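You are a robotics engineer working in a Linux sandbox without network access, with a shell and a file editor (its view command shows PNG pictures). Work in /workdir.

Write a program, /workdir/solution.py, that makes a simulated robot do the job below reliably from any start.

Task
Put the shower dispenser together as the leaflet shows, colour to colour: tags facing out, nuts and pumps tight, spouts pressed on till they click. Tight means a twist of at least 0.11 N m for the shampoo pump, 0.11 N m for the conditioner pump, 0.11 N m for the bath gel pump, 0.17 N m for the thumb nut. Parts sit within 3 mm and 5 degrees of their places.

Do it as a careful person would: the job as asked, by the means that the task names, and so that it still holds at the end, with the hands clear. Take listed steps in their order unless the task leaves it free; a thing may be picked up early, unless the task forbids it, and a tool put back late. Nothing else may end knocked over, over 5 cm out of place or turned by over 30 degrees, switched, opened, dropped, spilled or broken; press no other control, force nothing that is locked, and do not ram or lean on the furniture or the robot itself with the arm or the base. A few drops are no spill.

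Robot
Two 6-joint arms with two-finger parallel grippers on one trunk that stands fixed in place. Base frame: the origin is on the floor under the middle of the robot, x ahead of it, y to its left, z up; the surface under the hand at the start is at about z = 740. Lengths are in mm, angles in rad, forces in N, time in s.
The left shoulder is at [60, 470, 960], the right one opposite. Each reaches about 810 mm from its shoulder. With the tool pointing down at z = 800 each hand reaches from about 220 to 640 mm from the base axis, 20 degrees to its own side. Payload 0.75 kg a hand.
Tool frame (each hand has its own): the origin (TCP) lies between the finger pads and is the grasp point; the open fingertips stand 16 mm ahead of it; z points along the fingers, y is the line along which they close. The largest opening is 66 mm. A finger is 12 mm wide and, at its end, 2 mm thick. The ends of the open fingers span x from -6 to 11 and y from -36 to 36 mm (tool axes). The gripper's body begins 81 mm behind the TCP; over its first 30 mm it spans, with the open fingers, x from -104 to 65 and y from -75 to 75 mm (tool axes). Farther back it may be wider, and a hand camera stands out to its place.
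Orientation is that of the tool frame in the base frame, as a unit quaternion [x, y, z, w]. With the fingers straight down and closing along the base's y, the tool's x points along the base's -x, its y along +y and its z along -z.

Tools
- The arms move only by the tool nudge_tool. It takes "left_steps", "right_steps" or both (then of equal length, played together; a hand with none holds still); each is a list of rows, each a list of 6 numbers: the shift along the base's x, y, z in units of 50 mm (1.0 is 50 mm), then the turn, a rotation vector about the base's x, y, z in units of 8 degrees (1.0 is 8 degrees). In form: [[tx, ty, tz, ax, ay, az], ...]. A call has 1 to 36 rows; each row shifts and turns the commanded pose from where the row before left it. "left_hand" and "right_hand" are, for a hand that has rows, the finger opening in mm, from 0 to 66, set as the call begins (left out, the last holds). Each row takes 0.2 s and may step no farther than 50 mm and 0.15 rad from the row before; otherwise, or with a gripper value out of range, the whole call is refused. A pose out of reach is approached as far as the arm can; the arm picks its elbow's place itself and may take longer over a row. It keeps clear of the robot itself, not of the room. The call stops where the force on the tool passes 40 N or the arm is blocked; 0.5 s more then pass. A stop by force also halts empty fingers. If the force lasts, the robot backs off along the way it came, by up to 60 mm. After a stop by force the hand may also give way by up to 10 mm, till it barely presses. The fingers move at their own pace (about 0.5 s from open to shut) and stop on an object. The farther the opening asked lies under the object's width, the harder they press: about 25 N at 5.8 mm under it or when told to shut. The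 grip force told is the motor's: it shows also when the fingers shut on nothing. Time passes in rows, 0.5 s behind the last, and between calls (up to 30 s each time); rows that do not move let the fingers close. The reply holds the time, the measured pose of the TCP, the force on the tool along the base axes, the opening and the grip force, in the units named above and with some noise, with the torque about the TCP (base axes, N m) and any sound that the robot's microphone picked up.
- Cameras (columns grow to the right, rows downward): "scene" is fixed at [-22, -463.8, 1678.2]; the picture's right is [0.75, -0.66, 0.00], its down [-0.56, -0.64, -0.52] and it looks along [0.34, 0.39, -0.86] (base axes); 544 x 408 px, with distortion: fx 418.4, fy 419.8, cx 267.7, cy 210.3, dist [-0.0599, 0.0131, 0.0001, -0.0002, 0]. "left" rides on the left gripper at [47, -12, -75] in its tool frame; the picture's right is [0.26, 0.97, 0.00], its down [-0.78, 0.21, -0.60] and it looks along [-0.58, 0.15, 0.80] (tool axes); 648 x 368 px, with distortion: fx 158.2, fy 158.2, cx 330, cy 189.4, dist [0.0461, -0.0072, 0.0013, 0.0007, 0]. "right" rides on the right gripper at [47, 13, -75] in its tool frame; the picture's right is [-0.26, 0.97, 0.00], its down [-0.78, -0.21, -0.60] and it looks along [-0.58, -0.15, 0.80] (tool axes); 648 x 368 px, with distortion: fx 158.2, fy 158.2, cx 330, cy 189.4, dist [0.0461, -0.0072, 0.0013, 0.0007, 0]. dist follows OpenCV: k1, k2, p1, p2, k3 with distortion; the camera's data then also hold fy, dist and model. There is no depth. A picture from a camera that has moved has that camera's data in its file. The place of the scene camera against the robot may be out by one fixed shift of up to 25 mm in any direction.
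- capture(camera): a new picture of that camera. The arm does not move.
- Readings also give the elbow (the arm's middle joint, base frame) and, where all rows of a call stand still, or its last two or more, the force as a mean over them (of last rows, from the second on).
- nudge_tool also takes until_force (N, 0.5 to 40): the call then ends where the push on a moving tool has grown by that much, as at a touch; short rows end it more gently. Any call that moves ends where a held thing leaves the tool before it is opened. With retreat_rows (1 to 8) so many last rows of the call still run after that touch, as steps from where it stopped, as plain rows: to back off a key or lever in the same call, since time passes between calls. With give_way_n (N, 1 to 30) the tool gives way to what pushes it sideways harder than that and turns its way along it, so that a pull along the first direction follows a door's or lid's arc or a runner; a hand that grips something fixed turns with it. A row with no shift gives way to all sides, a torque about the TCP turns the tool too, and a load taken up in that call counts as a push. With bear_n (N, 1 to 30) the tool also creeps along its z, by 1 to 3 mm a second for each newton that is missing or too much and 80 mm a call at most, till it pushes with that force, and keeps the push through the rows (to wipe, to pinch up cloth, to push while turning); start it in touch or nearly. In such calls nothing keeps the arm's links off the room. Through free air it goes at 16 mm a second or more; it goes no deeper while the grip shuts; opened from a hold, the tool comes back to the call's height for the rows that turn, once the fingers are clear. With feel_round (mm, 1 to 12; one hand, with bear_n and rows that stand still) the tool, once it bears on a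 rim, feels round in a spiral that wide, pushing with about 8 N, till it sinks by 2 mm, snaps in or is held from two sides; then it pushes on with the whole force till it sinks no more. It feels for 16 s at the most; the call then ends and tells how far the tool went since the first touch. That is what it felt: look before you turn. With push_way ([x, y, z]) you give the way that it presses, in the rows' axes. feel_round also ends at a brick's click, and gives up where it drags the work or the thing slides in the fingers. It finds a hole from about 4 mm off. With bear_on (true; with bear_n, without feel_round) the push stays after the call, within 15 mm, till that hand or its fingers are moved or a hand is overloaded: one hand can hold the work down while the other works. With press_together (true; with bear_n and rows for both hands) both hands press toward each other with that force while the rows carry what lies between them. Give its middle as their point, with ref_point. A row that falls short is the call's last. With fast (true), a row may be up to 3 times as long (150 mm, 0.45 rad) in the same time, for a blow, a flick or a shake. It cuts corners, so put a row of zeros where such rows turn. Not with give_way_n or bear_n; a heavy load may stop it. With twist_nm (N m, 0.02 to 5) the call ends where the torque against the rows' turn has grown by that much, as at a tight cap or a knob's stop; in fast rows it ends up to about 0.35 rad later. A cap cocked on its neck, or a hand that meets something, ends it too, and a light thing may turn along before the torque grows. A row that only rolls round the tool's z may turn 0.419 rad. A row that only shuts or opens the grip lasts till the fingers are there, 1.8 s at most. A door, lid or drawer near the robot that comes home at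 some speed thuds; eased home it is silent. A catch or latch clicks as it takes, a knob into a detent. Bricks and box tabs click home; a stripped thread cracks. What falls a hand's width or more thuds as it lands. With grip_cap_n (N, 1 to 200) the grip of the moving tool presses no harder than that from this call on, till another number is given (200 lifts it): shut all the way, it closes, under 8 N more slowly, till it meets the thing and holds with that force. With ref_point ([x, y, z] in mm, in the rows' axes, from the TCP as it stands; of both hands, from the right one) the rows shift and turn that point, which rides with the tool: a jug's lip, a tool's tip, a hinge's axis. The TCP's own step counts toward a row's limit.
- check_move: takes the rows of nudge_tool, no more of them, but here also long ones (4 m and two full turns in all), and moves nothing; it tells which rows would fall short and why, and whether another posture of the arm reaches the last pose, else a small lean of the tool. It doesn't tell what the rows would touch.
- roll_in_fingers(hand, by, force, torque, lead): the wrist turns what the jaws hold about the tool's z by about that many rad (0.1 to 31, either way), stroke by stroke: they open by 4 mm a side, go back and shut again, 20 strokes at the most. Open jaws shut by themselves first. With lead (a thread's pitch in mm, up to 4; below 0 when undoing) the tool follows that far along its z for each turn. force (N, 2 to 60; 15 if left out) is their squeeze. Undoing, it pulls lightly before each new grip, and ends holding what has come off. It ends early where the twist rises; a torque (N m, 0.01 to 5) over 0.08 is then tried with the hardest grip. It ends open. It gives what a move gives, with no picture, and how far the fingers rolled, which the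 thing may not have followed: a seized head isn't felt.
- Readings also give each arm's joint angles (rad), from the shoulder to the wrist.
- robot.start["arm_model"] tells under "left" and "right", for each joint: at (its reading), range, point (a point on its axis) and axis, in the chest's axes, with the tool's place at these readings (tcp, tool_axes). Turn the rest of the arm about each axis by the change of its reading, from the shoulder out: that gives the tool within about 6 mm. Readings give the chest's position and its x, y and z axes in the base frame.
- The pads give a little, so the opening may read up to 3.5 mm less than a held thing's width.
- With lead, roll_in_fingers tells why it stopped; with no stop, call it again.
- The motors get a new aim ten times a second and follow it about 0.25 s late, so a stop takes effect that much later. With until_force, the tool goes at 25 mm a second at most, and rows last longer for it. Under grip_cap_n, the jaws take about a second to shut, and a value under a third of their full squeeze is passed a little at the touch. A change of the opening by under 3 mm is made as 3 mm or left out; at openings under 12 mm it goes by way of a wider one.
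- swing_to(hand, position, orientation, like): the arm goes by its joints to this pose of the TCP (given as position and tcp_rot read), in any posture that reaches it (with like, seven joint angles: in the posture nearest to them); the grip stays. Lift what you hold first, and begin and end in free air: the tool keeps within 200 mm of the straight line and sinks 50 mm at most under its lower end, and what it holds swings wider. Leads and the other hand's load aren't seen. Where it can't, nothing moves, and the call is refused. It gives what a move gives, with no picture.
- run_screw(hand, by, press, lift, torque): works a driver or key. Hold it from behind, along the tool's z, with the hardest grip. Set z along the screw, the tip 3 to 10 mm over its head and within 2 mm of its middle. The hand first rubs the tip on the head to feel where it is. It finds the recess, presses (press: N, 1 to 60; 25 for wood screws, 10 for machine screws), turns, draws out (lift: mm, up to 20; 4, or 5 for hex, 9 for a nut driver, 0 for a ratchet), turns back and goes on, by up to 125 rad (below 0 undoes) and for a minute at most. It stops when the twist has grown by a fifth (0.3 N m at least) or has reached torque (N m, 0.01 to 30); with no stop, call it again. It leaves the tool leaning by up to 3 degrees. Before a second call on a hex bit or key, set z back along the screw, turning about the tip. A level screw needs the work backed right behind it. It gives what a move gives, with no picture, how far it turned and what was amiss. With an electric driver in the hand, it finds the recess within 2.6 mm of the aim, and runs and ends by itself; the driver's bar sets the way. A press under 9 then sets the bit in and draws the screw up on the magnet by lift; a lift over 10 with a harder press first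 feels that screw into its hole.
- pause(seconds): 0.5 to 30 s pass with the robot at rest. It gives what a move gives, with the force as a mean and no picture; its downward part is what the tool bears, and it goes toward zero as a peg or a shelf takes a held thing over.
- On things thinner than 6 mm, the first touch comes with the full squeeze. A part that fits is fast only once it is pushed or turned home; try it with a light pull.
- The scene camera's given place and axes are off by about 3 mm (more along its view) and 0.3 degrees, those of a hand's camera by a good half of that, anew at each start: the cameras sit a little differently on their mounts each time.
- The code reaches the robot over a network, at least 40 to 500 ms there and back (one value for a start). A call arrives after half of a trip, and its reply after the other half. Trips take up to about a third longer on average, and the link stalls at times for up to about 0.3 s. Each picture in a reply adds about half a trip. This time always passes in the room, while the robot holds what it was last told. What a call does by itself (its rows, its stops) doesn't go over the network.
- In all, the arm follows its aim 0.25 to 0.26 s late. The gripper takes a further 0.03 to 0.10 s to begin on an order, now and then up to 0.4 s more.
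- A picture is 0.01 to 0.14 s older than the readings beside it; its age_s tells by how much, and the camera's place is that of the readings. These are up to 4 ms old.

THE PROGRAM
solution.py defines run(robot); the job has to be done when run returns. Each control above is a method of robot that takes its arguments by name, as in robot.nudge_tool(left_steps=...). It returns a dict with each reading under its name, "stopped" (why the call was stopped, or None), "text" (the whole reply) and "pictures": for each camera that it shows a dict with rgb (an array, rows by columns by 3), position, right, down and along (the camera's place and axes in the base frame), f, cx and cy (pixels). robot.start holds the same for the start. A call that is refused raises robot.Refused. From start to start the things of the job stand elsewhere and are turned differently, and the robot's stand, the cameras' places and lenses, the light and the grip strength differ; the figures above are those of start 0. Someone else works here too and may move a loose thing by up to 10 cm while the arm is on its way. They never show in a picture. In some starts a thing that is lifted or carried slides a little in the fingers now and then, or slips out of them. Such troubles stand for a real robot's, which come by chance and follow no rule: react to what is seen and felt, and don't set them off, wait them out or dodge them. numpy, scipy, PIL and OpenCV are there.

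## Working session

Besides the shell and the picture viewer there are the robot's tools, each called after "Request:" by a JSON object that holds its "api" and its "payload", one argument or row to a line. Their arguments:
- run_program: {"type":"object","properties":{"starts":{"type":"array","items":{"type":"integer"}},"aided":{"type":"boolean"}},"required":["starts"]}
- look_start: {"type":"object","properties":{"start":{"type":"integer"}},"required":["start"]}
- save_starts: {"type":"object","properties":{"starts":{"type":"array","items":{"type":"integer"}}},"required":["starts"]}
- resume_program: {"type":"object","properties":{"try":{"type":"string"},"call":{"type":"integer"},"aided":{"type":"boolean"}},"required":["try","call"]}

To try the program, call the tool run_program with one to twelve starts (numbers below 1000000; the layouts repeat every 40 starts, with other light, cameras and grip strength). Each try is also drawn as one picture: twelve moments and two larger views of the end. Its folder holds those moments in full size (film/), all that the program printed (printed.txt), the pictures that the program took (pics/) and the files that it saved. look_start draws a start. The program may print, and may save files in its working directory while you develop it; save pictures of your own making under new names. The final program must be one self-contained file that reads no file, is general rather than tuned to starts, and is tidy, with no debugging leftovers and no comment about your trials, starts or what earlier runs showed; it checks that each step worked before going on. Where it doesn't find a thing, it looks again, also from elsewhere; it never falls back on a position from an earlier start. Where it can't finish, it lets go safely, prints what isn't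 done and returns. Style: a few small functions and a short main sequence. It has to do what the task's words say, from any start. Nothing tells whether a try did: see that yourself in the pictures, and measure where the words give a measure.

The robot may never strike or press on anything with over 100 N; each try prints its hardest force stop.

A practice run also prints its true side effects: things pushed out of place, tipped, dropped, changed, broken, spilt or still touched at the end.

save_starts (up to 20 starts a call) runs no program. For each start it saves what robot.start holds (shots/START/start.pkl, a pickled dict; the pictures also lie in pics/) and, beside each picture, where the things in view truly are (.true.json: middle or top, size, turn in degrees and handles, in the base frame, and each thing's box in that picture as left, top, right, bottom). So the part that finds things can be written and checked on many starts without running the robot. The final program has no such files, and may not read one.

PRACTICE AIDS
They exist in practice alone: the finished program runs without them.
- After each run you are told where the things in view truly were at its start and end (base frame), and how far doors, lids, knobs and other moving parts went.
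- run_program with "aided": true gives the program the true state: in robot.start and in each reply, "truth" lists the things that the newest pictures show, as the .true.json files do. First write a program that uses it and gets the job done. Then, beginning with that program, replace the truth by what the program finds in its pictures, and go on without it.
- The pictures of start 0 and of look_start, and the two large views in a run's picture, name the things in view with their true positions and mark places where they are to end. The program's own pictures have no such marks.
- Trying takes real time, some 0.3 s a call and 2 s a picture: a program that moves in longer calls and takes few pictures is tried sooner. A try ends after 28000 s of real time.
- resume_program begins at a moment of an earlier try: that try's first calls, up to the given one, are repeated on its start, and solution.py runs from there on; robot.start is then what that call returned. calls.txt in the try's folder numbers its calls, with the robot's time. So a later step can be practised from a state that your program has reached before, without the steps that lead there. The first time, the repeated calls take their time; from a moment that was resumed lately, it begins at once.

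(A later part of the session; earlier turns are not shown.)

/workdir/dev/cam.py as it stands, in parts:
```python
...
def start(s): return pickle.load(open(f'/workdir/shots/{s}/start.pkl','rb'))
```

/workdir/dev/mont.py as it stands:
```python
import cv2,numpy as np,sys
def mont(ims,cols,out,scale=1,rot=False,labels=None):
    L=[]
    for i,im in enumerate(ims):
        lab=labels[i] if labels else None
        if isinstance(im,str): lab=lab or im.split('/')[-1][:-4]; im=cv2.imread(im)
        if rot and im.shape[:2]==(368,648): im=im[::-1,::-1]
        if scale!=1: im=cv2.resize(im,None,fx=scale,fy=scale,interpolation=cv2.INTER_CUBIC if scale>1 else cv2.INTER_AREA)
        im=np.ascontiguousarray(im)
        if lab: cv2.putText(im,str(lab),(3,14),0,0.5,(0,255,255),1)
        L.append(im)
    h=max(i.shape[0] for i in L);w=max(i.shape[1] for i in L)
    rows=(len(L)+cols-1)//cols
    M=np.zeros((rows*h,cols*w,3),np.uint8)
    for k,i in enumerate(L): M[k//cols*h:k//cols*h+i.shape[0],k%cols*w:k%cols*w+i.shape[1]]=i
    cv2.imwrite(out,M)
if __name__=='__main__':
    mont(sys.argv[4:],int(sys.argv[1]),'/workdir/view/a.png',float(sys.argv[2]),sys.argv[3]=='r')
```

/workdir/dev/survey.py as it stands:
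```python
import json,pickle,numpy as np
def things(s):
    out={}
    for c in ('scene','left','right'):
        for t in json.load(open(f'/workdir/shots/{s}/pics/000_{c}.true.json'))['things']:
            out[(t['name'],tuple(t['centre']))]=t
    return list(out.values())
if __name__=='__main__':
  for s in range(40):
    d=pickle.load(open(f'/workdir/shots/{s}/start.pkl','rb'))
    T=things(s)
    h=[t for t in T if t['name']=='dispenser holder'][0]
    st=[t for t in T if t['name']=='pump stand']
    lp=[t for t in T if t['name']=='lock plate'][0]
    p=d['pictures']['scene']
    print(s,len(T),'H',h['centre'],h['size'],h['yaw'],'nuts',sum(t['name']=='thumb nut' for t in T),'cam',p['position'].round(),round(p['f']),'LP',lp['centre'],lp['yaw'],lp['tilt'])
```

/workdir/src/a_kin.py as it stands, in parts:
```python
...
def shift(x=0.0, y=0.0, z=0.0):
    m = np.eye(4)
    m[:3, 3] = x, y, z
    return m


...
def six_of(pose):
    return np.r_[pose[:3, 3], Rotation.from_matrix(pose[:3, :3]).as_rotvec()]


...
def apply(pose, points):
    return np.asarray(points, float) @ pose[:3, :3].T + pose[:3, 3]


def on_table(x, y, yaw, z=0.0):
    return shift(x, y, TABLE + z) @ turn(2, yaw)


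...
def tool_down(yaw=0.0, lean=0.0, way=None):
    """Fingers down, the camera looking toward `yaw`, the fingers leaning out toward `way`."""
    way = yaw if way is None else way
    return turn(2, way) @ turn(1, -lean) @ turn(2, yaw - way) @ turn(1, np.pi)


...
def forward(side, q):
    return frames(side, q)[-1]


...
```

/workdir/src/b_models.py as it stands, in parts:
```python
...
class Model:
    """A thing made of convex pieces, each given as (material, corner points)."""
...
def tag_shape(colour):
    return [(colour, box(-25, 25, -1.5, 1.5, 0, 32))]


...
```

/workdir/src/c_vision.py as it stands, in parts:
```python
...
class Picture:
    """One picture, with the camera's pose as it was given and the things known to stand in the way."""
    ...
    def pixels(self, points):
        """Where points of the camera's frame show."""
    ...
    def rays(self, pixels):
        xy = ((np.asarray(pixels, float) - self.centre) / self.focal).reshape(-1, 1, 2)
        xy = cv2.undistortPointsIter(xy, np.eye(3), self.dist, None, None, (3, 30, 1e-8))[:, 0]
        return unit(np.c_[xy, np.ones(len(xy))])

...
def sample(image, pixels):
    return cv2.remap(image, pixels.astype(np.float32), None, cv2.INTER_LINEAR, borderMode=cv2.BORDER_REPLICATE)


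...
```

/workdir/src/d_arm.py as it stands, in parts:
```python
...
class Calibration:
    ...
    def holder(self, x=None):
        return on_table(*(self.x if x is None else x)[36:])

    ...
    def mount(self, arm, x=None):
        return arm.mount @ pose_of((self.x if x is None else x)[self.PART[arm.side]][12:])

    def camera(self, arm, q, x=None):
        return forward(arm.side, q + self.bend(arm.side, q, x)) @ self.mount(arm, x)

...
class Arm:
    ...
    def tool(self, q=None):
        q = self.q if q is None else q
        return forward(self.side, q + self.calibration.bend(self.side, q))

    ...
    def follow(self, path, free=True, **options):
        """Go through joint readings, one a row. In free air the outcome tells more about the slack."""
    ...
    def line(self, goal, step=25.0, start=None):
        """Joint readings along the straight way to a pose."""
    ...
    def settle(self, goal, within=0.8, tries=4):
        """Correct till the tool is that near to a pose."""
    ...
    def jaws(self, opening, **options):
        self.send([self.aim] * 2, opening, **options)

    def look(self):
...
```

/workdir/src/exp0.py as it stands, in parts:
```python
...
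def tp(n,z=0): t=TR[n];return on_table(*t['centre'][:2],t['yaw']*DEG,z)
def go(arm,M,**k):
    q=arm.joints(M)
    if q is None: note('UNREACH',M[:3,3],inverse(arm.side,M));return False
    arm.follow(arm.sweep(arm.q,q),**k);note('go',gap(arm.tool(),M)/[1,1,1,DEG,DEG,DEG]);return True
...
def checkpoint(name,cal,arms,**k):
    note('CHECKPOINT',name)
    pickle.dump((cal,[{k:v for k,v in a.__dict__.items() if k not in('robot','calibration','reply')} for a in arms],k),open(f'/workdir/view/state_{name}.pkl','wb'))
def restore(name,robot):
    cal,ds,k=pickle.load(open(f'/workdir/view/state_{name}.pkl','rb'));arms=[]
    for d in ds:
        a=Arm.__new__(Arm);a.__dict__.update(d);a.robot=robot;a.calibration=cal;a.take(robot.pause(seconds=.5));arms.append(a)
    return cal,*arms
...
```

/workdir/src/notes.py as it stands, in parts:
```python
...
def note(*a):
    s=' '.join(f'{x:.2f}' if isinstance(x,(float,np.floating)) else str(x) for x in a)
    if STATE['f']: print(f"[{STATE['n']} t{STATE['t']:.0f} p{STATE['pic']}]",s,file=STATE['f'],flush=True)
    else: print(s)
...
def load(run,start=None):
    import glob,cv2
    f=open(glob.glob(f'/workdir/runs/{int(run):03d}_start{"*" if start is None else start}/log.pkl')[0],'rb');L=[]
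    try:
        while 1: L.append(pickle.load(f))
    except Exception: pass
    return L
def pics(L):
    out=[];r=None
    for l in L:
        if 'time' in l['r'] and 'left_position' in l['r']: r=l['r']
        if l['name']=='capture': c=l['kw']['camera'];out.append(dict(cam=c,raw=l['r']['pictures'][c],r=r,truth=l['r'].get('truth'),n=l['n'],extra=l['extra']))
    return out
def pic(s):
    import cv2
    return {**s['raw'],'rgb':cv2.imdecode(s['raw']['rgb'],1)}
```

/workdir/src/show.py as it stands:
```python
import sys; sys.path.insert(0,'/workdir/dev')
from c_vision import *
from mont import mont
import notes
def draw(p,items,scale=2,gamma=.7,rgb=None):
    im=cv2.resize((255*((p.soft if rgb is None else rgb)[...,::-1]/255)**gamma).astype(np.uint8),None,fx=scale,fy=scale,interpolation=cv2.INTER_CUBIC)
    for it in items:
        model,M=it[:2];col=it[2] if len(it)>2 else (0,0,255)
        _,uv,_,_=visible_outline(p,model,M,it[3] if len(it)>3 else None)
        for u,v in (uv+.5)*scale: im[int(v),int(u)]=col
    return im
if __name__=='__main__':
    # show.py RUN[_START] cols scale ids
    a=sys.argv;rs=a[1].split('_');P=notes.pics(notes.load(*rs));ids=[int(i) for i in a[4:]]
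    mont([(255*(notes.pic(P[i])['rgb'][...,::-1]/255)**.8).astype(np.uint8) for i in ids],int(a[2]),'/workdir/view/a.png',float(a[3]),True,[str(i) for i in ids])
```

```bash
cd /workdir; cat runs/012*/notes.txt; cd src; python3 show.py 12 2 1.4 16 17 18 19 20
```

```text
[1 t4 p-1] go [ 0.2   0.7   3.6  -0.25 -0.47  0.23]
[3 t7 p0] go [-0.72 -0.48  2.4  -0.36 -0.06 -0.49]
[4 t7 p1] mount [ 48.3  -13.36 -75.53] [ 45.65 -13.22 -73.9 ] 0.86
[5 t7 p2] learn left 0.95 906 before [-7.75  3.12 -5.23  0.6   1.47 -1.21] holder [391.99 -29.99 -88.  ]
[6 t12 p2] go [-0.25 -0.56 -0.86  0.12 -0.26 -0.09]
[7 t12 p3] learn left 0.98 897 before [1.33 0.07 0.83 0.02 0.13 0.07] holder [391.96 -29.92 -88.  ]
[8 t14 p3] go [-1.18  0.75  0.65  0.03 -0.43 -0.3 ]
[9 t14 p4] learn left 0.96 982 before [-0.69  1.28 -0.6   0.07  0.05  0.29] holder [391.96 -29.93 -88.  ]
[10 t18 p4] go [-1.11 -1.1  -0.37 -0.03  0.53 -0.22]
[11 t18 p5] learn left 0.94 916 before [ 0.27 -0.53 -0.22 -0.14 -0.09 -0.16] holder [391.91 -29.93 -87.98]
[12 t21 p5] go [ 0.19  0.08  0.19  0.17  0.2  -0.28]
[13 t21 p6] learn left 0.89 793 before [ 0.3   0.42 -0.6   0.18 -0.15  0.15] holder [391.9  -29.9  -87.99]
[14 t24 p6] go [-0.32 -1.23 -0.16 -0.06  0.75 -0.28]
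[15 t24 p7] learn left 0.91 688 before [ 1.24 -0.77 -1.43 -0.22 -0.36 -0.01] holder [391.9  -29.85 -88.  ]
[15 t24 p7] [[ 2.59  1.68 -7.07 -3.95  5.3   5.11]
 [ 1.29  1.08  0.95  1.42  0.95  1.25]]
[15 t24 p7] [ 0.02  0.78  0.15  1.18  0.62  0.88  0.   -0.04 -0.09 -0.19  0.01  0.   -0.29 -0.82  0.23  0.06 -0.03 -0.  ]
[16 t28 p7] go [-0.51 -1.32  1.79 -0.29 -0.24 -0.1 ]
[17 t30 p7] go [-0.2  -0.9   1.5  -0.1  -0.05 -0.14]
[19 t33 p8] go [ 0.24  1.12  2.6   0.29 -0.28  0.11]
[20 t33 p9] mount [ 47.58  12.58 -75.75] [ 46.36  12.92 -76.24] 0.88
[21 t33 p10] learn right 0.95 912 before [-0.87  0.37 -1.54  0.17  0.48  0.69] holder [391.91 -29.82 -88.  ]
[22 t37 p10] go [-1.3   1.   -0.89  0.09  0.11  0.13]
[23 t37 p11] learn right 0.89 773 before [ 0.22  0.48  0.43 -0.26  0.19  0.09] holder [391.9  -29.83 -88.  ]
[24 t40 p11] go [-1.31  0.64 -0.22  0.37  0.35  0.02]
[25 t40 p12] learn right 0.91 725 before [-0.26 -2.03 -1.03 -0.47 -0.06  0.24] holder [391.84 -29.81 -88.03]
[26 t44 p12] go [-0.19 -0.22  0.3  -0.16 -0.1  -0.03]
[27 t44 p13] learn right 0.97 929 before [-0.32 -0.29  0.05 -0.44  0.35  0.18] holder [391.8  -29.77 -88.05]
[28 t47 p13] go [-0.04  0.27 -0.04  0.06  0.02 -0.25]
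[29 t47 p14] learn right 0.97 901 before [-0.51  0.42 -0.33 -0.11  0.19  0.12] holder [391.76 -29.81 -88.05]
[30 t49 p14] go [-0.05  0.27 -0.09 -0.23 -0.18  0.17]
[31 t49 p15] learn right 0.96 1009 before [-0.09  0.3  -0.15 -0.3   0.11  0.01] holder [391.73 -29.81 -88.06]
[31 t49 p15] [[ 0.59 -1.46 -1.81 -0.49  2.26  0.67]
 [ 0.98  0.96  1.04  1.29  0.95  1.15]]
[31 t49 p15] [-0.28  0.26  0.34  0.42 -0.58 -1.07  0.   -0.04 -0.01 -0.14 -0.08  0.   -0.38 -0.62  0.04  0.03  0.14  0.12]
[32 t53 p15] go [-0.53 -0.53  1.68  0.09 -0.16  0.13]
[32 t53 p15] CHECKPOINT cal
[33 t58 p15] go [-0.83  0.32  1.77 -0.31  0.12  0.01]
[34 t60 p15] go [ 0.41  0.83 -0.15 -0.12 -0.37 -0.03]
[36 t64 p16] go [ 0.2  -0.76  0.25  0.4   0.23 -0.21]
[38 t68 p17] go [ 0.51  1.73 -1.83 -0.13  0.38  0.37]
[40 t73 p18] go [-0.83  0.1   0.85  0.02 -0.2  -0.28]
[42 t81 p19] go [ 0.31  0.53 -1.05 -0.5   0.16  0.11]
```

View /workdir/view/a.png

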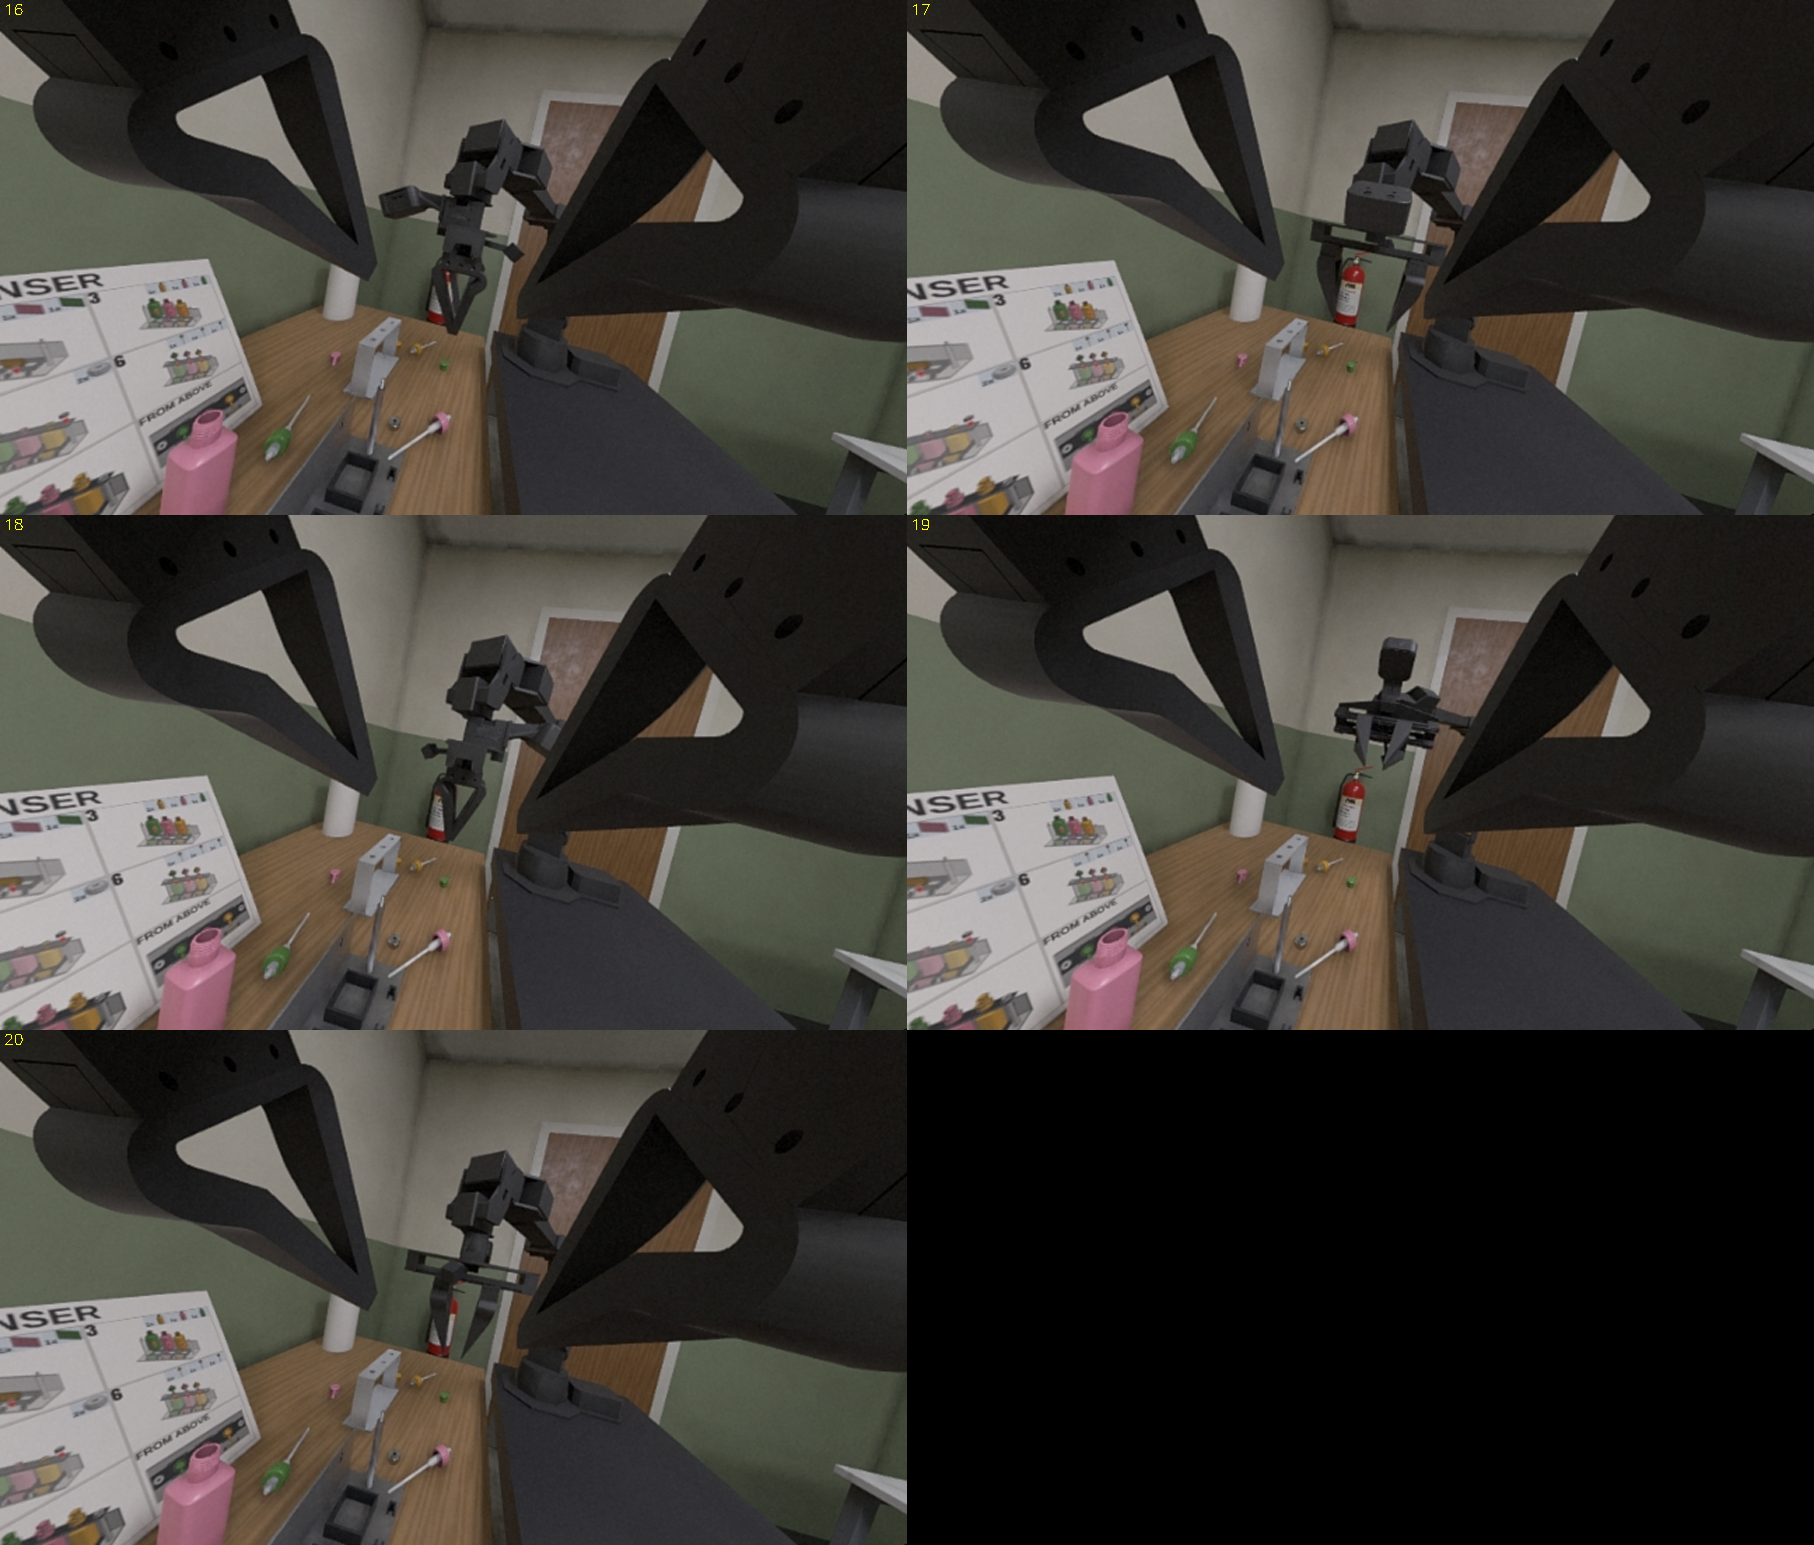

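```bash
cd /workdir/src; cat > t_grip.py <<'E'
from show import *
P=notes.pics(notes.load(12));T=[]
for i,plane,off in((16,0,0),(17,1,0),(17,1,-95),(20,1,0)):
    s=P[i];p=Picture(notes.pic(s));M=inv(s['extra']['cam'])@s['extra']['tool']
    u,z=np.meshgrid(np.arange(-120,120,.5),np.arange(-300,30,.5));X=np.stack([u,0*u+off,z] if plane==0 else [0*u+off,u,z],-1)
    im=(255*(sample(notes.pic(s)['rgb'],p.pixels(apply(M,X)))[...,::-1]/255)**.6).astype(np.uint8).copy()
    for a in range(-120,120,20):
        cv2.putText(im,str(a),((a+120)*2-10,655),0,.35,(0,255,255))
        for b in range(-300,30,20): cv2.circle(im,((a+120)*2,(b+300)*2),1,(0,255,255),-1);cv2.putText(im,str(b),(0,(b+300)*2+4),0,.35,(0,255,255))
    T.append(im)
mont(T,4,'/workdir/view/a.png')
s=P[16];p=Picture(notes.pic(s));C=s['extra']['cam']
for u,v in((495,335),(522,513),(790,513),(660,405),(503,513)):
    r=p.rays([[647-u/1.4,367-v/1.4]])[0]@C[:3,:3].T;print(C[:3,3]+r*(833-C[2,3])/r[2])
E
python3 t_grip.py
```

```text
[ 178.84 -552.52  833.  ]
[177.27 -72.73 833.  ]
[-226.27 -208.39  833.  ]
[-199.51 -411.69  833.  ]
[200.01 -65.17 833.  ]
```

View /workdir/view/a.png

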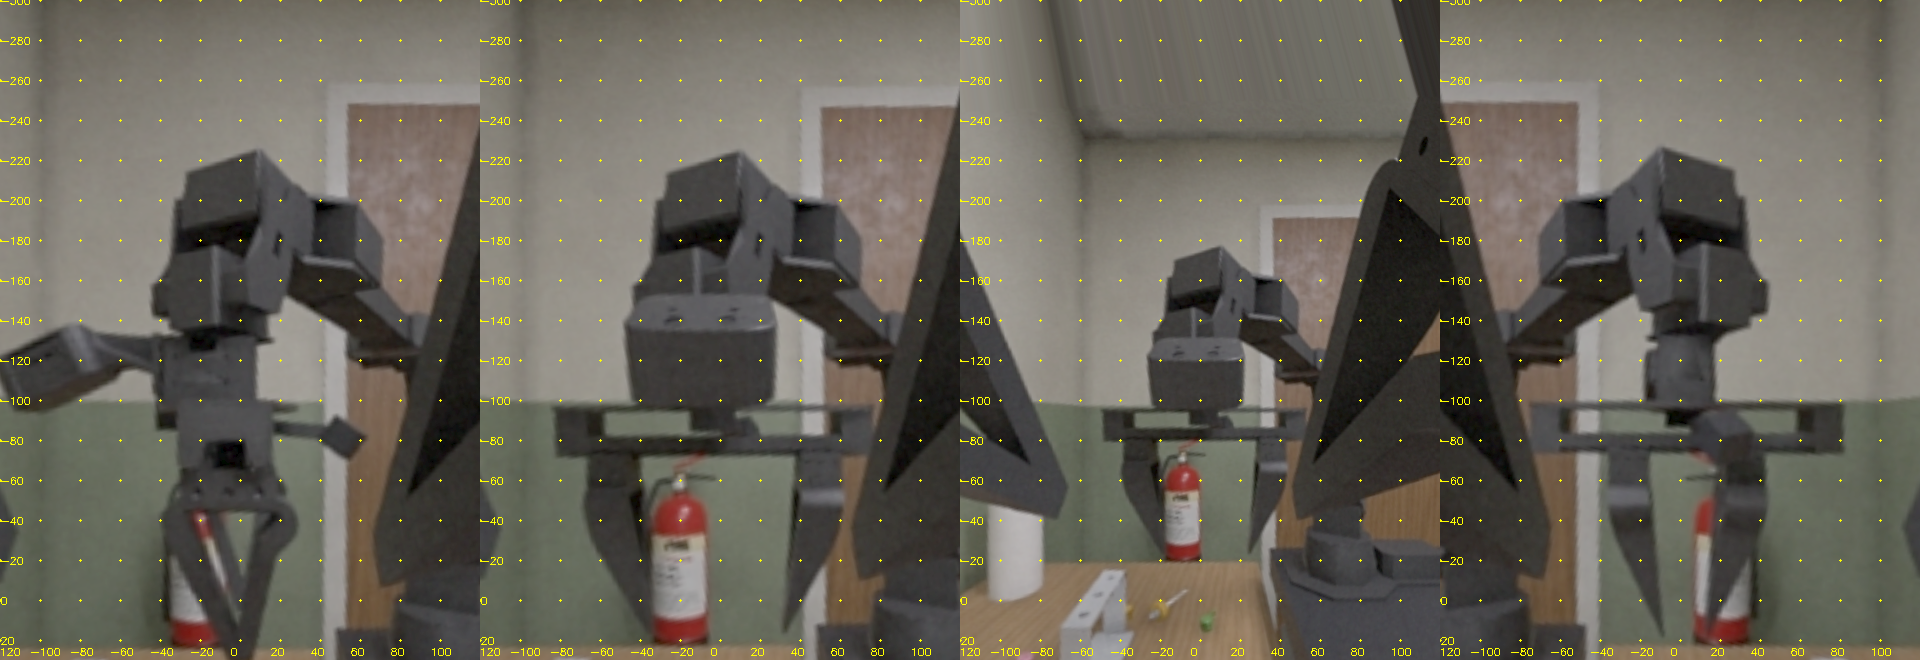

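```bash
cd /workdir/src; cat > t_slab.py <<'E'
from show import *
import pickle
from survey import things
T=[]
for st in(0,1,3,23,5,31):
    d=pickle.load(open(f'/workdir/shots/{st}/start.pkl','rb'))['pictures']['scene'];p=Picture(d)
    y,x=np.meshgrid(np.arange(900,-900,-3),np.arange(1000,-350,-3));C=apply(inv(p.given),np.stack([x,y,0*x+740],-1))
    im=(255*(cv2.remap(d['rgb'],p.pixels(C).astype(np.float32),None,1)[...,::-1]/255)**.6).astype(np.uint8).copy();e=p.given[:3,3]
    for z,X,col in((833,180,(0,255,255)),):
        for yy in np.arange(-600,600,15):
            q=e+(np.array([X,yy,z])-e)*(740-e[2])/(z-e[2]);cv2.circle(im,(int((900-q[1])/3),int((1000-q[0])/3)),1,col,-1)
    for a in range(0,1000,200):
        for b in range(-800,900,200): cv2.circle(im,((900-b)//3,(1000-a)//3),1,(255,0,0),-1)
    T.append(im);print(st,e)
mont(T,3,'/workdir/view/a.png')
A=[(t['centre'][0],t['centre'][1],s,t['name']) for s in range(40) for t in things(s)]
print(sorted(A)[:14]);print(sorted(A)[-14:]);print(sorted(A,key=lambda a:a[1])[:6],sorted(A,key=lambda a:a[1])[-6:])
E
python3 t_slab.py
```

```text
0 [ -22.  -463.8 1678.2]
1 [ 157.9  102.9 1878.7]
3 [  -9.1 -113.3 2199.1]
23 [  85.3  -34.7 1819.8]
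5 [  96.4  285.7 1868.1]
31 [ 269.4 -275.2 1806.9]
[(200.0, 290.0, 22, 'lock plate'), (203.0, -192.0, 18, 'conditioner spout'), (206.0, 250.0, 1, 'lock plate'), (211.0, -296.0, 1, 'thumb nut'), (212.0, 308.0, 18, 'lock plate'), (220.0, -81.0, 8, 'shampoo pump'), (223.0, -276.0, 1, 'conditioner pump'), (223.0, -216.0, 1, 'bath gel pump'), (223.0, -25.0, 7, 'thumb nut'), (225.0, -259.0, 5, 'conditioner pump'), (230.0, -455.0, 1, 'conditioner spout'), (230.0, -192.0, 22, 'conditioner spout'), (231.0, 334.0, 23, 'lock plate'), (232.0, -184.0, 39, 'thumb nut')]
[(646.0, 404.0, 10, 'bath gel refill'), (648.0, 389.0, 17, 'conditioner refill'), (651.0, 449.0, 37, 'bath gel refill'), (655.0, 228.0, 26, 'bath gel refill'), (665.0, -253.0, 28, 'thumb nut'), (666.0, -204.0, 25, 'shampoo pump'), (671.0, -447.0, 9, 'conditioner spout'), (686.0, -322.0, 32, 'thumb nut'), (687.0, 431.0, 25, 'bath gel refill'), (691.0, 137.0, 25, 'shampoo refill'), (698.0, -251.0, 31, 'conditioner pump'), (699.0, -221.0, 6, 'thumb nut'), (700.0, 462.0, 38, 'bath gel refill'), (798.0, 383.0, 31, 'shampoo refill')]
[(449.0, -544.0, 32, 'conditioner spout'), (563.0, -532.0, 24, 'conditioner spout'), (399.0, -525.0, 3, 'bath gel pump'), (446.0, -504.0, 17, 'shampoo pump'), (375.0, -499.0, 36, 'thumb nut'), (456.0, -497.0, 21, 'thumb nut')] [(304.0, 519.0, 18, 'shampoo tag'), (280.0, 519.0, 39, 'shampoo refill'), (487.0, 532.0, 5, 'bath gel refill'), (391.0, 538.0, 15, 'shampoo tag'), (458.0, 565.0, 22, 'bath gel refill'), (429.0, 575.0, 13, 'bath gel refill')]
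```

View /workdir/view/a.png

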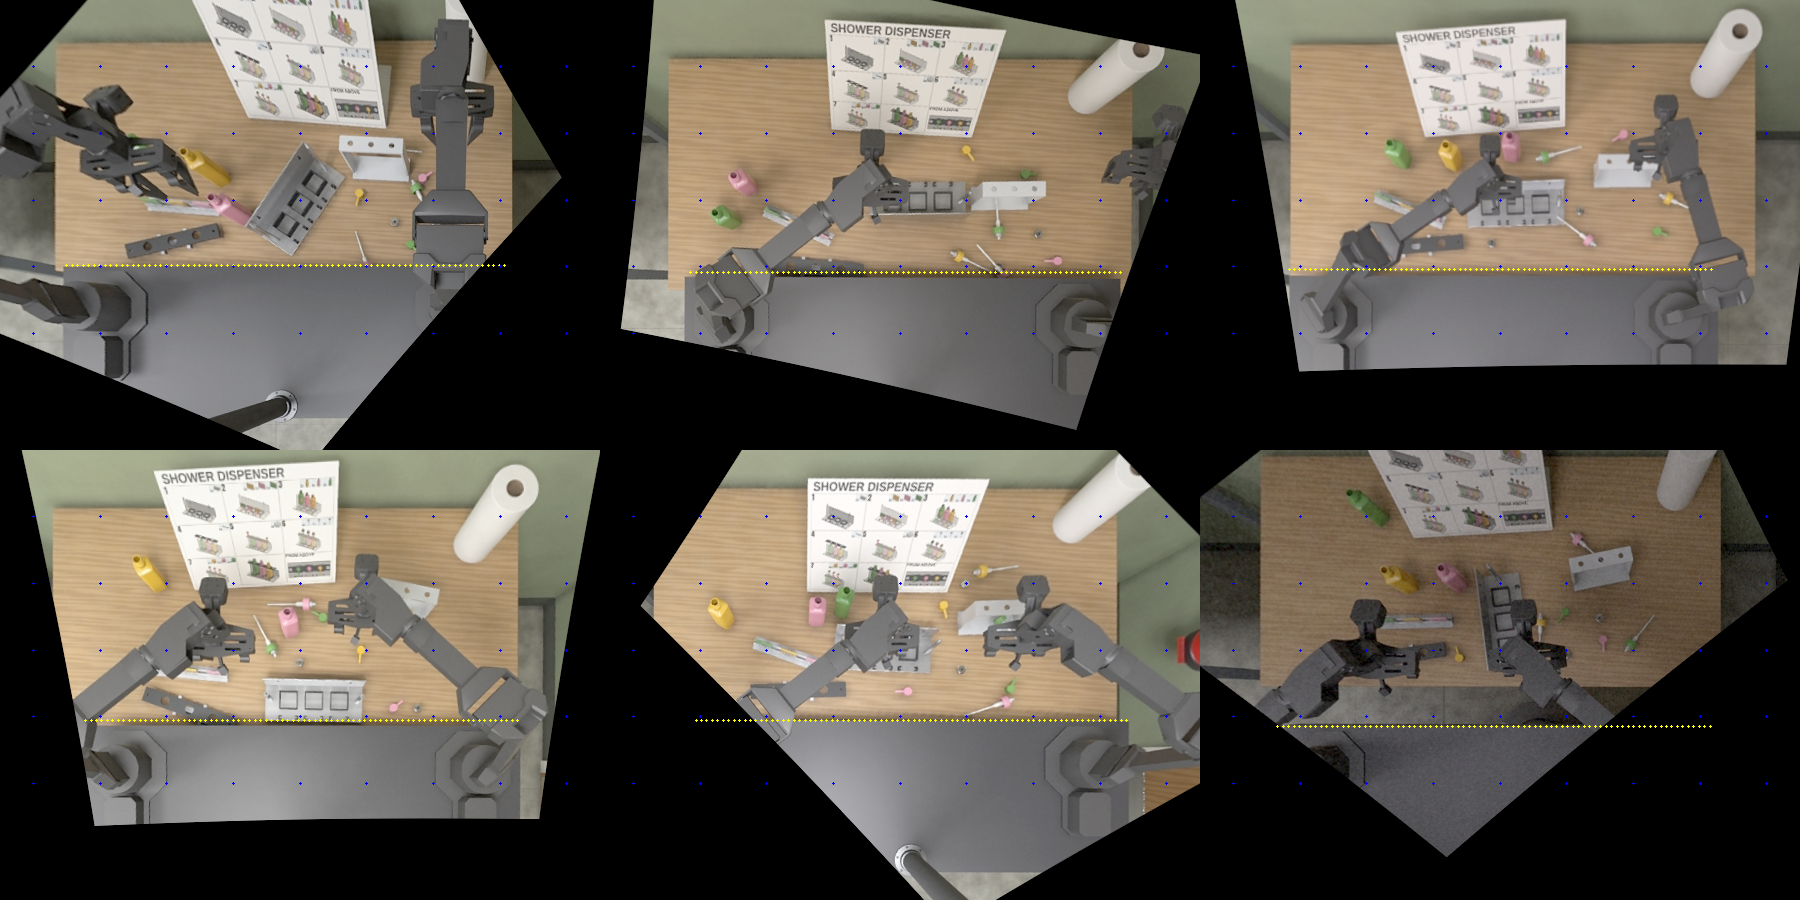

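```bash
cd /workdir/src; cat >> exp0.py <<'E'
U=np.array([1,1,1,DEG,DEG,DEG])
NAME=dict(green='shampoo',pink='conditioner',yellow='bath gel')
def truth(robot,n): return [(t['centre'],t['yaw'],t['tilt']) for t in (robot.last.get('truth') or {'things':[]})['things'] if t['name']==n] if isinstance(robot.last.get('truth'),dict) else [(t['centre'],t['yaw'],t['tilt']) for t in robot.last.get('truth') or [] if t['name']==n]
def locate(arm,model,P,spread=(4,4,1,.01,.01,.05)):
    p=arm.look();f=Fit([(p,inv(arm.calibration.camera(arm,p.q)),None)],model,P,spread,(8,6,4,3,2));note('locate',f.share,f.count,six_of(inv(P)@f.pose)/U);return f.pose
def inhand(arm,model,G,p=None,spread=(3,1.5,3,.04,.04,.02)):
    p=p or arm.look();f=Fit([(p,inv(arm.calibration.mount(arm)),None)],model,G,spread,(10,6,4,3,2));note('inhand',f.share,f.count,six_of(inv(G)@f.pose)/U);return f.pose
def force(arm): return np.array(arm.reply[arm.side+'_wrist_force']),np.array(arm.reply[arm.side+'_moment']),[l for l in arm.reply['text'].split('\n') if not l.startswith(('left','right','time','chest'))]
def pick(arm,model,P,grasp,opening,lift,spread=(4,4,1,.01,.01,.05),**k):
    go(arm,shift(z=max(0,1000-arm.tool()[2,3]))@arm.tool());M=P@grasp
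    go(arm,shift(z=1000-M[2,3])@M,opening=66);arm.follow(arm.line(shift(z=40)@M));P=locate(arm,model,P,spread);M=P@grasp
    arm.follow(arm.line(shift(z=22)@M,10),opening=opening);arm.settle(shift(z=22)@M,1.5);arm.follow(arm.line(M,10));arm.settle(M);G=inv(arm.tool())@P;arm.jaws(0,**k);note('grip',arm.opening,arm.grip,gap(M,arm.tool())/U)
    arm.follow(arm.line(shift(z=lift)@arm.tool(),10));note(force(arm),arm.slack.T*[[1000],[1]]);return inhand(arm,model,G)
def descend(arm,M,z0,zs):
    for z in zs:
        arm.follow(arm.line(shift(z=z)@M,3,start=shift(z=z0)@M),free=False);z0=z;note('z',z,gap(M,arm.tool())/U,*force(arm))
def place(arm,model,G,rel,rim,name):
    cal=arm.calibration;M=cal.holder()@rel@inv(G);top=max(M[2,3]+150,950) if 'refill' in name else 950
    arm.follow(arm.line(shift(z=top-arm.tool()[2,3])@arm.tool()));go(arm,shift(z=top-M[2,3])@M)
    arm.follow(arm.line(shift(z=rim+20)@M));p=arm.look();G=inhand(arm,model,G,p);p.screens.append((model,inv(cal.mount(arm))@G))
    f=Fit([(p,inv(cal.camera(arm,p.q)),None)],HOLDER,cal.holder(),[2,2,2,.005,.005,.005]);note('holder',f.share,f.count,six_of(inv(cal.holder())@f.pose)/U)
    M=f.pose@rel@inv(G);arm.follow(arm.line(shift(z=rim+6)@M,5));arm.settle(shift(z=rim+6)@M);arm.look()
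    descend(arm,M,rim+6,[rim,rim-4,rim-8,0,-4]);arm.look();note(truth(arm.robot,name))
    arm.follow([arm.q],free=False);arm.jaws(min(66,arm.opening+14));arm.follow(arm.line(shift(z=50)@arm.tool()));arm.look();note('END',name,truth(arm.robot,name),truth(arm.robot,'dispenser holder'),(cal.holder()@rel)[:3,3])
E
cat > exp.py <<'E'
from exp0 import *
def run(robot):
    cal,L,R=restore('cal',robot)
    for z in (900,860,840,800,770):
        for yaw in (0,90):
            M=shift(300,250,z)@tool_down(-yaw*DEG);g=gap(forward('left',L.aim),M)
            t=robot.check_move(left_steps=[(g/[50,50,50,8*DEG,8*DEG,8*DEG]).tolist()]+[[-.1,0,0,0,0,0]]*34)['text'];note(z,yaw,t[:200])
    for c in('pink','yellow','green'):
        m=Model(tag_shape(c),1);G=pick(L,m,tp(NAME[c]+' tag',5),shift(z=36)@tool_down(0),25,40);place(L,m,G,shift(BAY[c],CLIP,6),14,NAME[c]+' tag')
    checkpoint('tags',cal,(L,R))
E
```

```text
(no output)
```

Request:
{"api": "resume_program", "payload": {
  "try": "012_start3",
  "call": 32,
  "aided": true
}}

```text
start 3: the program ran to its end; ended at 125 s after 57 calls; force stops 0; side effects: dp tag yellow is still touched; picture: runs/013_start3/film.png
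truly, at the start (base frame, mm): dispenser holder middle [392.0, -30.0, 809.0], turned -88.0 degrees; shampoo refill middle [534.0, 307.0, 809.0], turned -105.0 degrees; shampoo tag middle [416.0, 359.0, 762.0], turned -112.0 degrees; conditioner refill middle [553.0, -21.0, 809.0], turned 81.0 degrees; conditioner tag middle [358.0, 215.0, 762.0], turned -112.0 degrees; bath gel refill middle [528.0, 154.0, 809.0], turned 64.0 degrees; bath gel tag middle [387.0, 287.0, 762.0], turned -112.0 degrees; lock plate middle [276.0, 266.0, 755.0], turned -85.0 degrees; shampoo pump middle [554.0, -160.0, 751.0], turned -162.0 degrees; shampoo spout middle [314.0, -464.0, 750.0], turned -21.0 degrees; conditioner pump middle [320.0, -212.0, 754.0], turned -38.0 degrees; conditioner spout middle [601.0, -341.0, 750.0], turned -151.0 degrees; bath gel pump middle [399.0, -525.0, 751.0], turned 158.0 degrees; bath gel spout middle [494.0, -493.0, 750.0], turned 67.0 degrees; thumb nut middle [284.0, 42.0, 746.0], turned -151.0 degrees; thumb nut middle [381.0, -224.0, 746.0], turned -113.0 degrees
truly, at the end (base frame, mm): dispenser holder middle [392.0, -30.0, 809.0], turned -88.0 degrees; shampoo refill middle [534.0, 307.0, 809.0], turned -105.0 degrees; shampoo tag middle [416.0, 359.0, 762.0], turned -112.0 degrees; conditioner refill middle [553.0, -21.0, 809.0], turned 81.0 degrees; conditioner tag middle [346.0, -33.0, 765.0], turned -88.0 degrees; bath gel refill middle [528.0, 154.0, 809.0], turned 64.0 degrees; bath gel tag middle [387.0, 286.0, 931.0], turned -112.0 degrees; lock plate middle [276.0, 266.0, 755.0], turned -85.0 degrees; shampoo pump middle [554.0, -160.0, 751.0], turned -162.0 degrees; shampoo spout middle [314.0, -464.0, 750.0], turned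 -21.0 degrees; conditioner pump middle [320.0, -212.0, 754.0], turned -38.0 degrees; conditioner spout middle [601.0, -341.0, 750.0], turned -151.0 degrees; bath gel pump middle [399.0, -525.0, 751.0], turned 158.0 degrees; bath gel spout middle [494.0, -493.0, 750.0], turned 67.0 degrees; thumb nut middle [284.0, 42.0, 746.0], turned -151.0 degrees; thumb nut middle [381.0, -224.0, 746.0], turned -113.0 degrees
```

```bash
cd /workdir; cat runs/013*/notes.txt | cut -c1-260; tail -3 runs/012*/calls.txt | cut -c1-200
```

```text
[3 t56 p-1] 900 0 every row is in reach
[4 t56 p-1] 900 90 every row is in reach
[5 t56 p-1] 860 0 every row is in reach
[6 t56 p-1] 860 90 every row is in reach
[7 t56 p-1] 840 0 left hand would fall short: row 24, 25, 26, 27, 28, 29, 30, 31, 32, 33, 34, 35 (row 24: the arm would meet the robot's body; short by 4.0 mm and 0.0 rad; no clear posture reaches the last pose from he
[8 t56 p-1] 840 90 left hand would fall short: row 18, 19, 20, 21, 22, 23, 24, 25, 26, 27, 28, 29, 30, 31, 32, 33, 34, 35 (row 18: the arm would meet the robot's body; short by 4.0 mm and 0.0 rad; no clear posture reach
[9 t56 p-1] 800 0 left hand would fall short: row 22, 23, 24, 25, 26, 27, 28, 29, 30, 31, 32, 33, 34, 35 (row 22: the arm would meet the robot's body; short by 3.0 mm and 0.0 rad; no clear posture reaches the last pose
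[10 t56 p-1] 800 90 left hand would fall short: row 15, 16, 17, 18, 19, 20, 21, 22, 23, 24, 25, 26, 27, 28, 29, 30, 31, 32, 33, 34, 35 (row 15: the arm would meet the robot's body; short by 6.0 mm and 0.0 rad; no clear p
[11 t56 p-1] 770 0 left hand would fall short: row 21, 22, 23, 24, 25, 26, 27, 28, 29, 30, 31, 32, 33, 34, 35 (row 21: the arm would meet the robot's body; short by 5.0 mm and 0.0 rad; no clear posture reaches the last 
[12 t56 p-1] 770 90 left hand would fall short: row 14, 15, 16, 17, 18, 19, 20, 21, 22, 23, 24, 25, 26, 27, 28, 29, 30, 31, 32, 33, 34, 35 (row 14: the arm would meet the robot's body; short by 4.0 mm and 0.0 rad; no cle
[13 t60 p-1] go [ 0.82 -1.2   0.98 -0.12 -0.07 -0.11]
[14 t64 p-1] go [ 0.14 -0.22  2.07  0.22 -0.06 -0.05]
[16 t67 p0] locate 0.82 89 [ 0.36 -1.99 -0.05  0.02  0.01 -0.45]
[19 t71 p0] settle 2 [-0.58 -0.49  0.66  0.2  -0.   -0.1 ]
[21 t74 p0] settle 1 [-0.51  0.18 -0.51  0.09  0.26 -0.11]
[22 t75 p0] grip 3.50 24.10 [ 0.51 -0.18  0.91 -0.13 -0.3   0.11]
[23 t77 p0] (array([-1.2, -0.3, -4. ]), array([-0.1 , -0.08,  0.06]), []) [[  1.22  -3.79 -10.88  -5.61  11.43   6.19]
 [  1.1    1.01   0.94   1.3    0.9    1.19]]
[24 t77 p1] inhand 0.62 55 [-1.83  0.24 -0.09 -0.34  0.38  0.29]
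[25 t80 p1] UNREACH [346.88 -32.9  950.  ] None
[27 t83 p2] inhand 0.89 81 [-0.56 -0.91  0.14 -1.51  0.07  0.09]
[27 t83 p2] holder 0.98 382 [-0.09 -0.41 -0.86  0.1  -0.07 -0.07]
[31 t89 p2] settle 3 [ 0.65 -0.31  0.68  0.03 -0.01  0.06]
[33 t91 p3] z 14 [-0.56  0.33 15.92  0.05 -0.01 -0.08] [-1.5  0.4  7. ] [0.23 0.16 0.06] []
[34 t92 p3] z 10 [-0.7   1.17  6.93  0.44  0.29  0.13] [-1.5  2.   2. ] [ 0.16  0.04 -0.05] []
[35 t94 p3] z 6 [-0.51  1.09  3.23  0.45  0.23 -0.17] [-5.8  9.5  2.2] [-0.18 -0.03  0.03] []
[36 t96 p3] z 0 [-0.12  0.28  3.02  0.21  0.07  0.05] [-2.8  3.6 11.7] [0.15 0.12 0.04] []
[37 t97 p3] z -4 [-0.12  0.18  3.02  0.16  0.04  0.09] [-4.6  7.2 12.2] [0.37 0.23 0.08] []
[38 t97 p4] [([346.0, -33.0, 765.0], -88.0, 1)]
[42 t103 p5] END conditioner tag [([346.0, -33.0, 765.0], -88.0, 0)] [([392.0, -30.0, 809.0], -88.0, 0)] [346.75 -31.33 746.  ]
[42 t103 p5] UNREACH [ 346.48  -32.84 1000.  ] None
[43 t106 p5] go [ 0.02 -0.98  1.69  0.01 -0.4  -0.05]
[45 t109 p6] locate 0.82 88 [-0.87 -1.98 -0.09 -0.11 -0.02  0.48]
[48 t113 p6] settle 2 [-0.9   0.04 -0.13  0.15  0.27 -0.04]
[53 t119 p6] settle 3 [-0.77  0.18 -0.19  0.16  0.24  0.04]
[54 t121 p6] grip 3.50 24.30 [ 0.37  0.03  0.6  -0.11 -0.12  0.04]
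[55 t123 p6] (array([-0.1, -1. , -3.5]), array([-0.08, -0.11, -0.01]), []) [[  0.45  -4.48 -10.91  -5.82  13.92   4.9 ]
 [  1.03   1.01   1.01   1.2    1.09   1.22]]
[56 t123 p7] inhand 0.67 60 [-1.24  0.34 -0.12 -0.27  0.43 -0.43]
[57 t125 p7] UNREACH [ 349.59 -107.13  950.  ] None
[57 t125 p7] Traceback (most recent call last):
  File "solution.py", line 5, in run
    try: exp.run(notes.Logged(robot))
         ~~~~~~~^^^^^^^^^^^^^^^^^^^^^
  File "/workdir/src/exp.py", line 9, in run
    m=Model(tag_shape(c),1);G=pick(L,m,tp(NAME[c]+' tag',5),shift(z=36)@tool_down(0),25,40);place(L,m,G,shift(BAY[c],CLIP,6),14,NAME[c]+' tag')
                                                                                            ~~~~~^^^^^^^^^^^^^^^^^^^^^^^^^^^^^^^^^^^^^^^^^^^^^^
  File "/workdir/src/exp0.py", line 66, in place
    arm.follow(arm.line(shift(z=rim+20)@M));p=arm.look();G=inhand(arm,model,G,p);p.screens.append((model,inv(cal.mount(arm))@G))
               ~~~~~~~~^^^^^^^^^^^^^^^^^^^
  File "/workdir/src/d_arm.py", line 139, in line
    raise Trouble(f"the {self.side} arm cannot reach there")
d_arm.Trouble: the left arm cannot reach there

41 73.5 s capture
42 80.8 s nudge_tool
43 81.0 s capture
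```

```bash
cd /workdir/src; cat > t_reach.py <<'E'
from show import *
from survey import things
for s in range(40):
    t=[t for t in things(s) if t['name']=='dispenser holder'][0];H=on_table(*t['centre'][:2],t['yaw']*DEG)
    d=lambda x,y,h:int(norm(apply(H,[x,y,0])[:2]-SHOULDER[h][:2]))
    print(s,t['centre'][:2],t['yaw'],'screws',[min((d(x,6,h),h[0]) for h in SHOULDER) for x in(-128,-75,0,75,128)],'L',[d(x,-45,'left') for x in(-75,0,75)],d(0,6,'left'))
E
python3 t_reach.py | tr -d "',"; python3 show.py 13 3 1 0 1 2 3 4 5
```

```text
0 [378.0 -17.0] -34.0 screws [(463 l) (510 l) (559 r) (565 r) (576 r)] L [534 600 668] 579
1 [409.0 -52.0] 91.0 screws [(450 r) (485 r) (540 r) (562 l) (521 l)] L [715 653 594] 624
2 [382.0 5.0] -101.0 screws [(489 l) (520 l) (569 l) (508 r) (461 r)] L [481 534 591] 569
3 [392.0 -30.0] -88.0 screws [(499 l) (541 l) (555 r) (499 r) (463 r)] L [512 577 645] 603
4 [432.0 88.0] -91.0 screws [(457 l) (488 l) (537 l) (592 l) (570 r)] L [448 502 560] 537
5 [388.0 60.0] -92.0 screws [(440 l) (475 l) (528 l) (562 r) (519 r)] L [439 496 558] 528
6 [489.0 -42.0] -82.0 screws [(567 l) (609 l) (610 r) (569 r) (544 r)] L [580 645 712] 671
7 [393.0 -50.0] -90.0 screws [(518 l) (559 l) (539 r) (483 r) (447 r)] L [530 594 661] 620
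8 [384.0 23.0] -84.0 screws [(449 l) (491 l) (555 l) (538 r) (502 r)] L [464 531 599] 555
9 [513.0 4.0] 57.0 screws [(529 r) (580 r) (644 l) (631 l) (627 l)] L [713 693 682] 644
10 [383.0 18.0] -87.0 screws [(456 l) (497 l) (558 l) (530 r) (492 r)] L [468 532 599] 558
11 [443.0 100.0] -90.0 screws [(458 l) (488 l) (536 l) (591 l) (588 r)] L [448 501 558] 536
12 [444.0 8.0] 9.0 screws [(530 r) (560 l) (595 l) (637 l) (670 l)] L [607 639 679] 595
13 [517.0 114.0] 176.0 screws [(692 l) (645 l) (582 l) (522 l) (482 l)] L [621 555 491] 582
14 [389.0 65.0] -97.0 screws [(447 l) (477 l) (526 l) (563 r) (517 r)] L [437 490 548] 526
15 [403.0 133.0] -89.0 screws [(404 l) (435 l) (485 l) (540 l) (582 l)] L [396 450 509] 485
16 [544.0 57.0] -77.0 screws [(543 l) (581 l) (639 l) (681 r) (657 r)] L [549 610 674] 639
17 [443.0 -100.0] -90.0 screws [(588 l) (591 r) (536 r) (488 r) (458 r)] L [599 662 728] 690
18 [467.0 97.0] -81.0 screws [(463 l) (499 l) (555 l) (615 l) (618 r)] L [465 525 588] 555
19 [554.0 25.0] -85.0 screws [(582 l) (616 l) (668 l) (658 r) (629 r)] L [579 635 694] 668
20 [379.0 42.0] 30.0 screws [(497 r) (524 l) (527 l) (541 l) (557 l)] L [575 578 591] 527
21 [417.0 -26.0] -89.0 screws [(515 l) (554 l) (573 r) (518 r) (483 r)] L [523 586 651] 614
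22 [343.0 100.0] -90.0 screws [(376 l) (412 l) (469 l) (530 l) (528 r)] L [379 439 504] 469
23 [252.0 -36.0] -91.0 screws [(427 l) (474 l) (476 r) (409 r) (363 r)] L [455 526 598] 543
24 [399.0 -62.0] -90.0 screws [(531 l) (572 l) (534 r) (479 r) (444 r)] L [543 607 674] 634
25 [526.0 16.0] -90.0 screws [(573 l) (605 l) (654 l) (625 r) (592 r)] L [566 619 676] 654
26 [514.0 80.0] -4.0 screws [(497 l) (536 l) (594 l) (656 l) (702 l)] L [570 626 685] 594
27 [469.0 51.0] -13.0 screws [(478 l) (520 l) (582 l) (647 l) (693 l)] L [552 611 672] 582
28 [379.0 -19.0] -86.0 screws [(479 l) (522 l) (556 r) (500 r) (465 r)] L [496 563 632] 586
29 [599.0 -86.0] -89.0 screws [(691 l) (711 r) (666 r) (627 r) (604 r)] L [689 744 802] 778
30 [479.0 -25.0] -124.0 screws [(631 l) (638 l) (612 r) (538 r) (486 r)] L [587 605 631] 654
31 [482.0 -2.0] 7.0 screws [(544 r) (579 r) (628 l) (674 l) (709 l)] L [633 670 713] 628
32 [473.0 10.0] 166.0 screws [(695 r) (665 r) (621 l) (561 l) (521 l)] L [659 594 530] 621
33 [445.0 114.0] -94.0 screws [(460 l) (486 l) (529 l) (578 l) (594 r)] L [443 490 543] 529
34 [473.0 -78.0] -165.0 screws [(682 r) (633 r) (566 r) (501 r) (457 r)] L [678 644 618] 691
35 [468.0 -35.0] 136.0 screws [(602 r) (594 r) (590 r) (575 l) (523 l)] L [720 645 570] 649
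36 [402.0 -13.0] -91.0 screws [(498 l) (537 l) (574 r) (515 r) (477 r)] L [504 566 630] 595
37 [441.0 -33.0] -93.0 screws [(544 l) (579 l) (583 r) (526 r) (489 r)] L [544 602 664] 634
38 [424.0 -5.0] -92.0 screws [(510 l) (546 l) (594 r) (535 r) (497 r)] L [512 570 633] 602
39 [361.0 -29.0] -90.0 screws [(481 l) (523 l) (537 r) (477 r) (438 r)] L [495 560 628] 585
```

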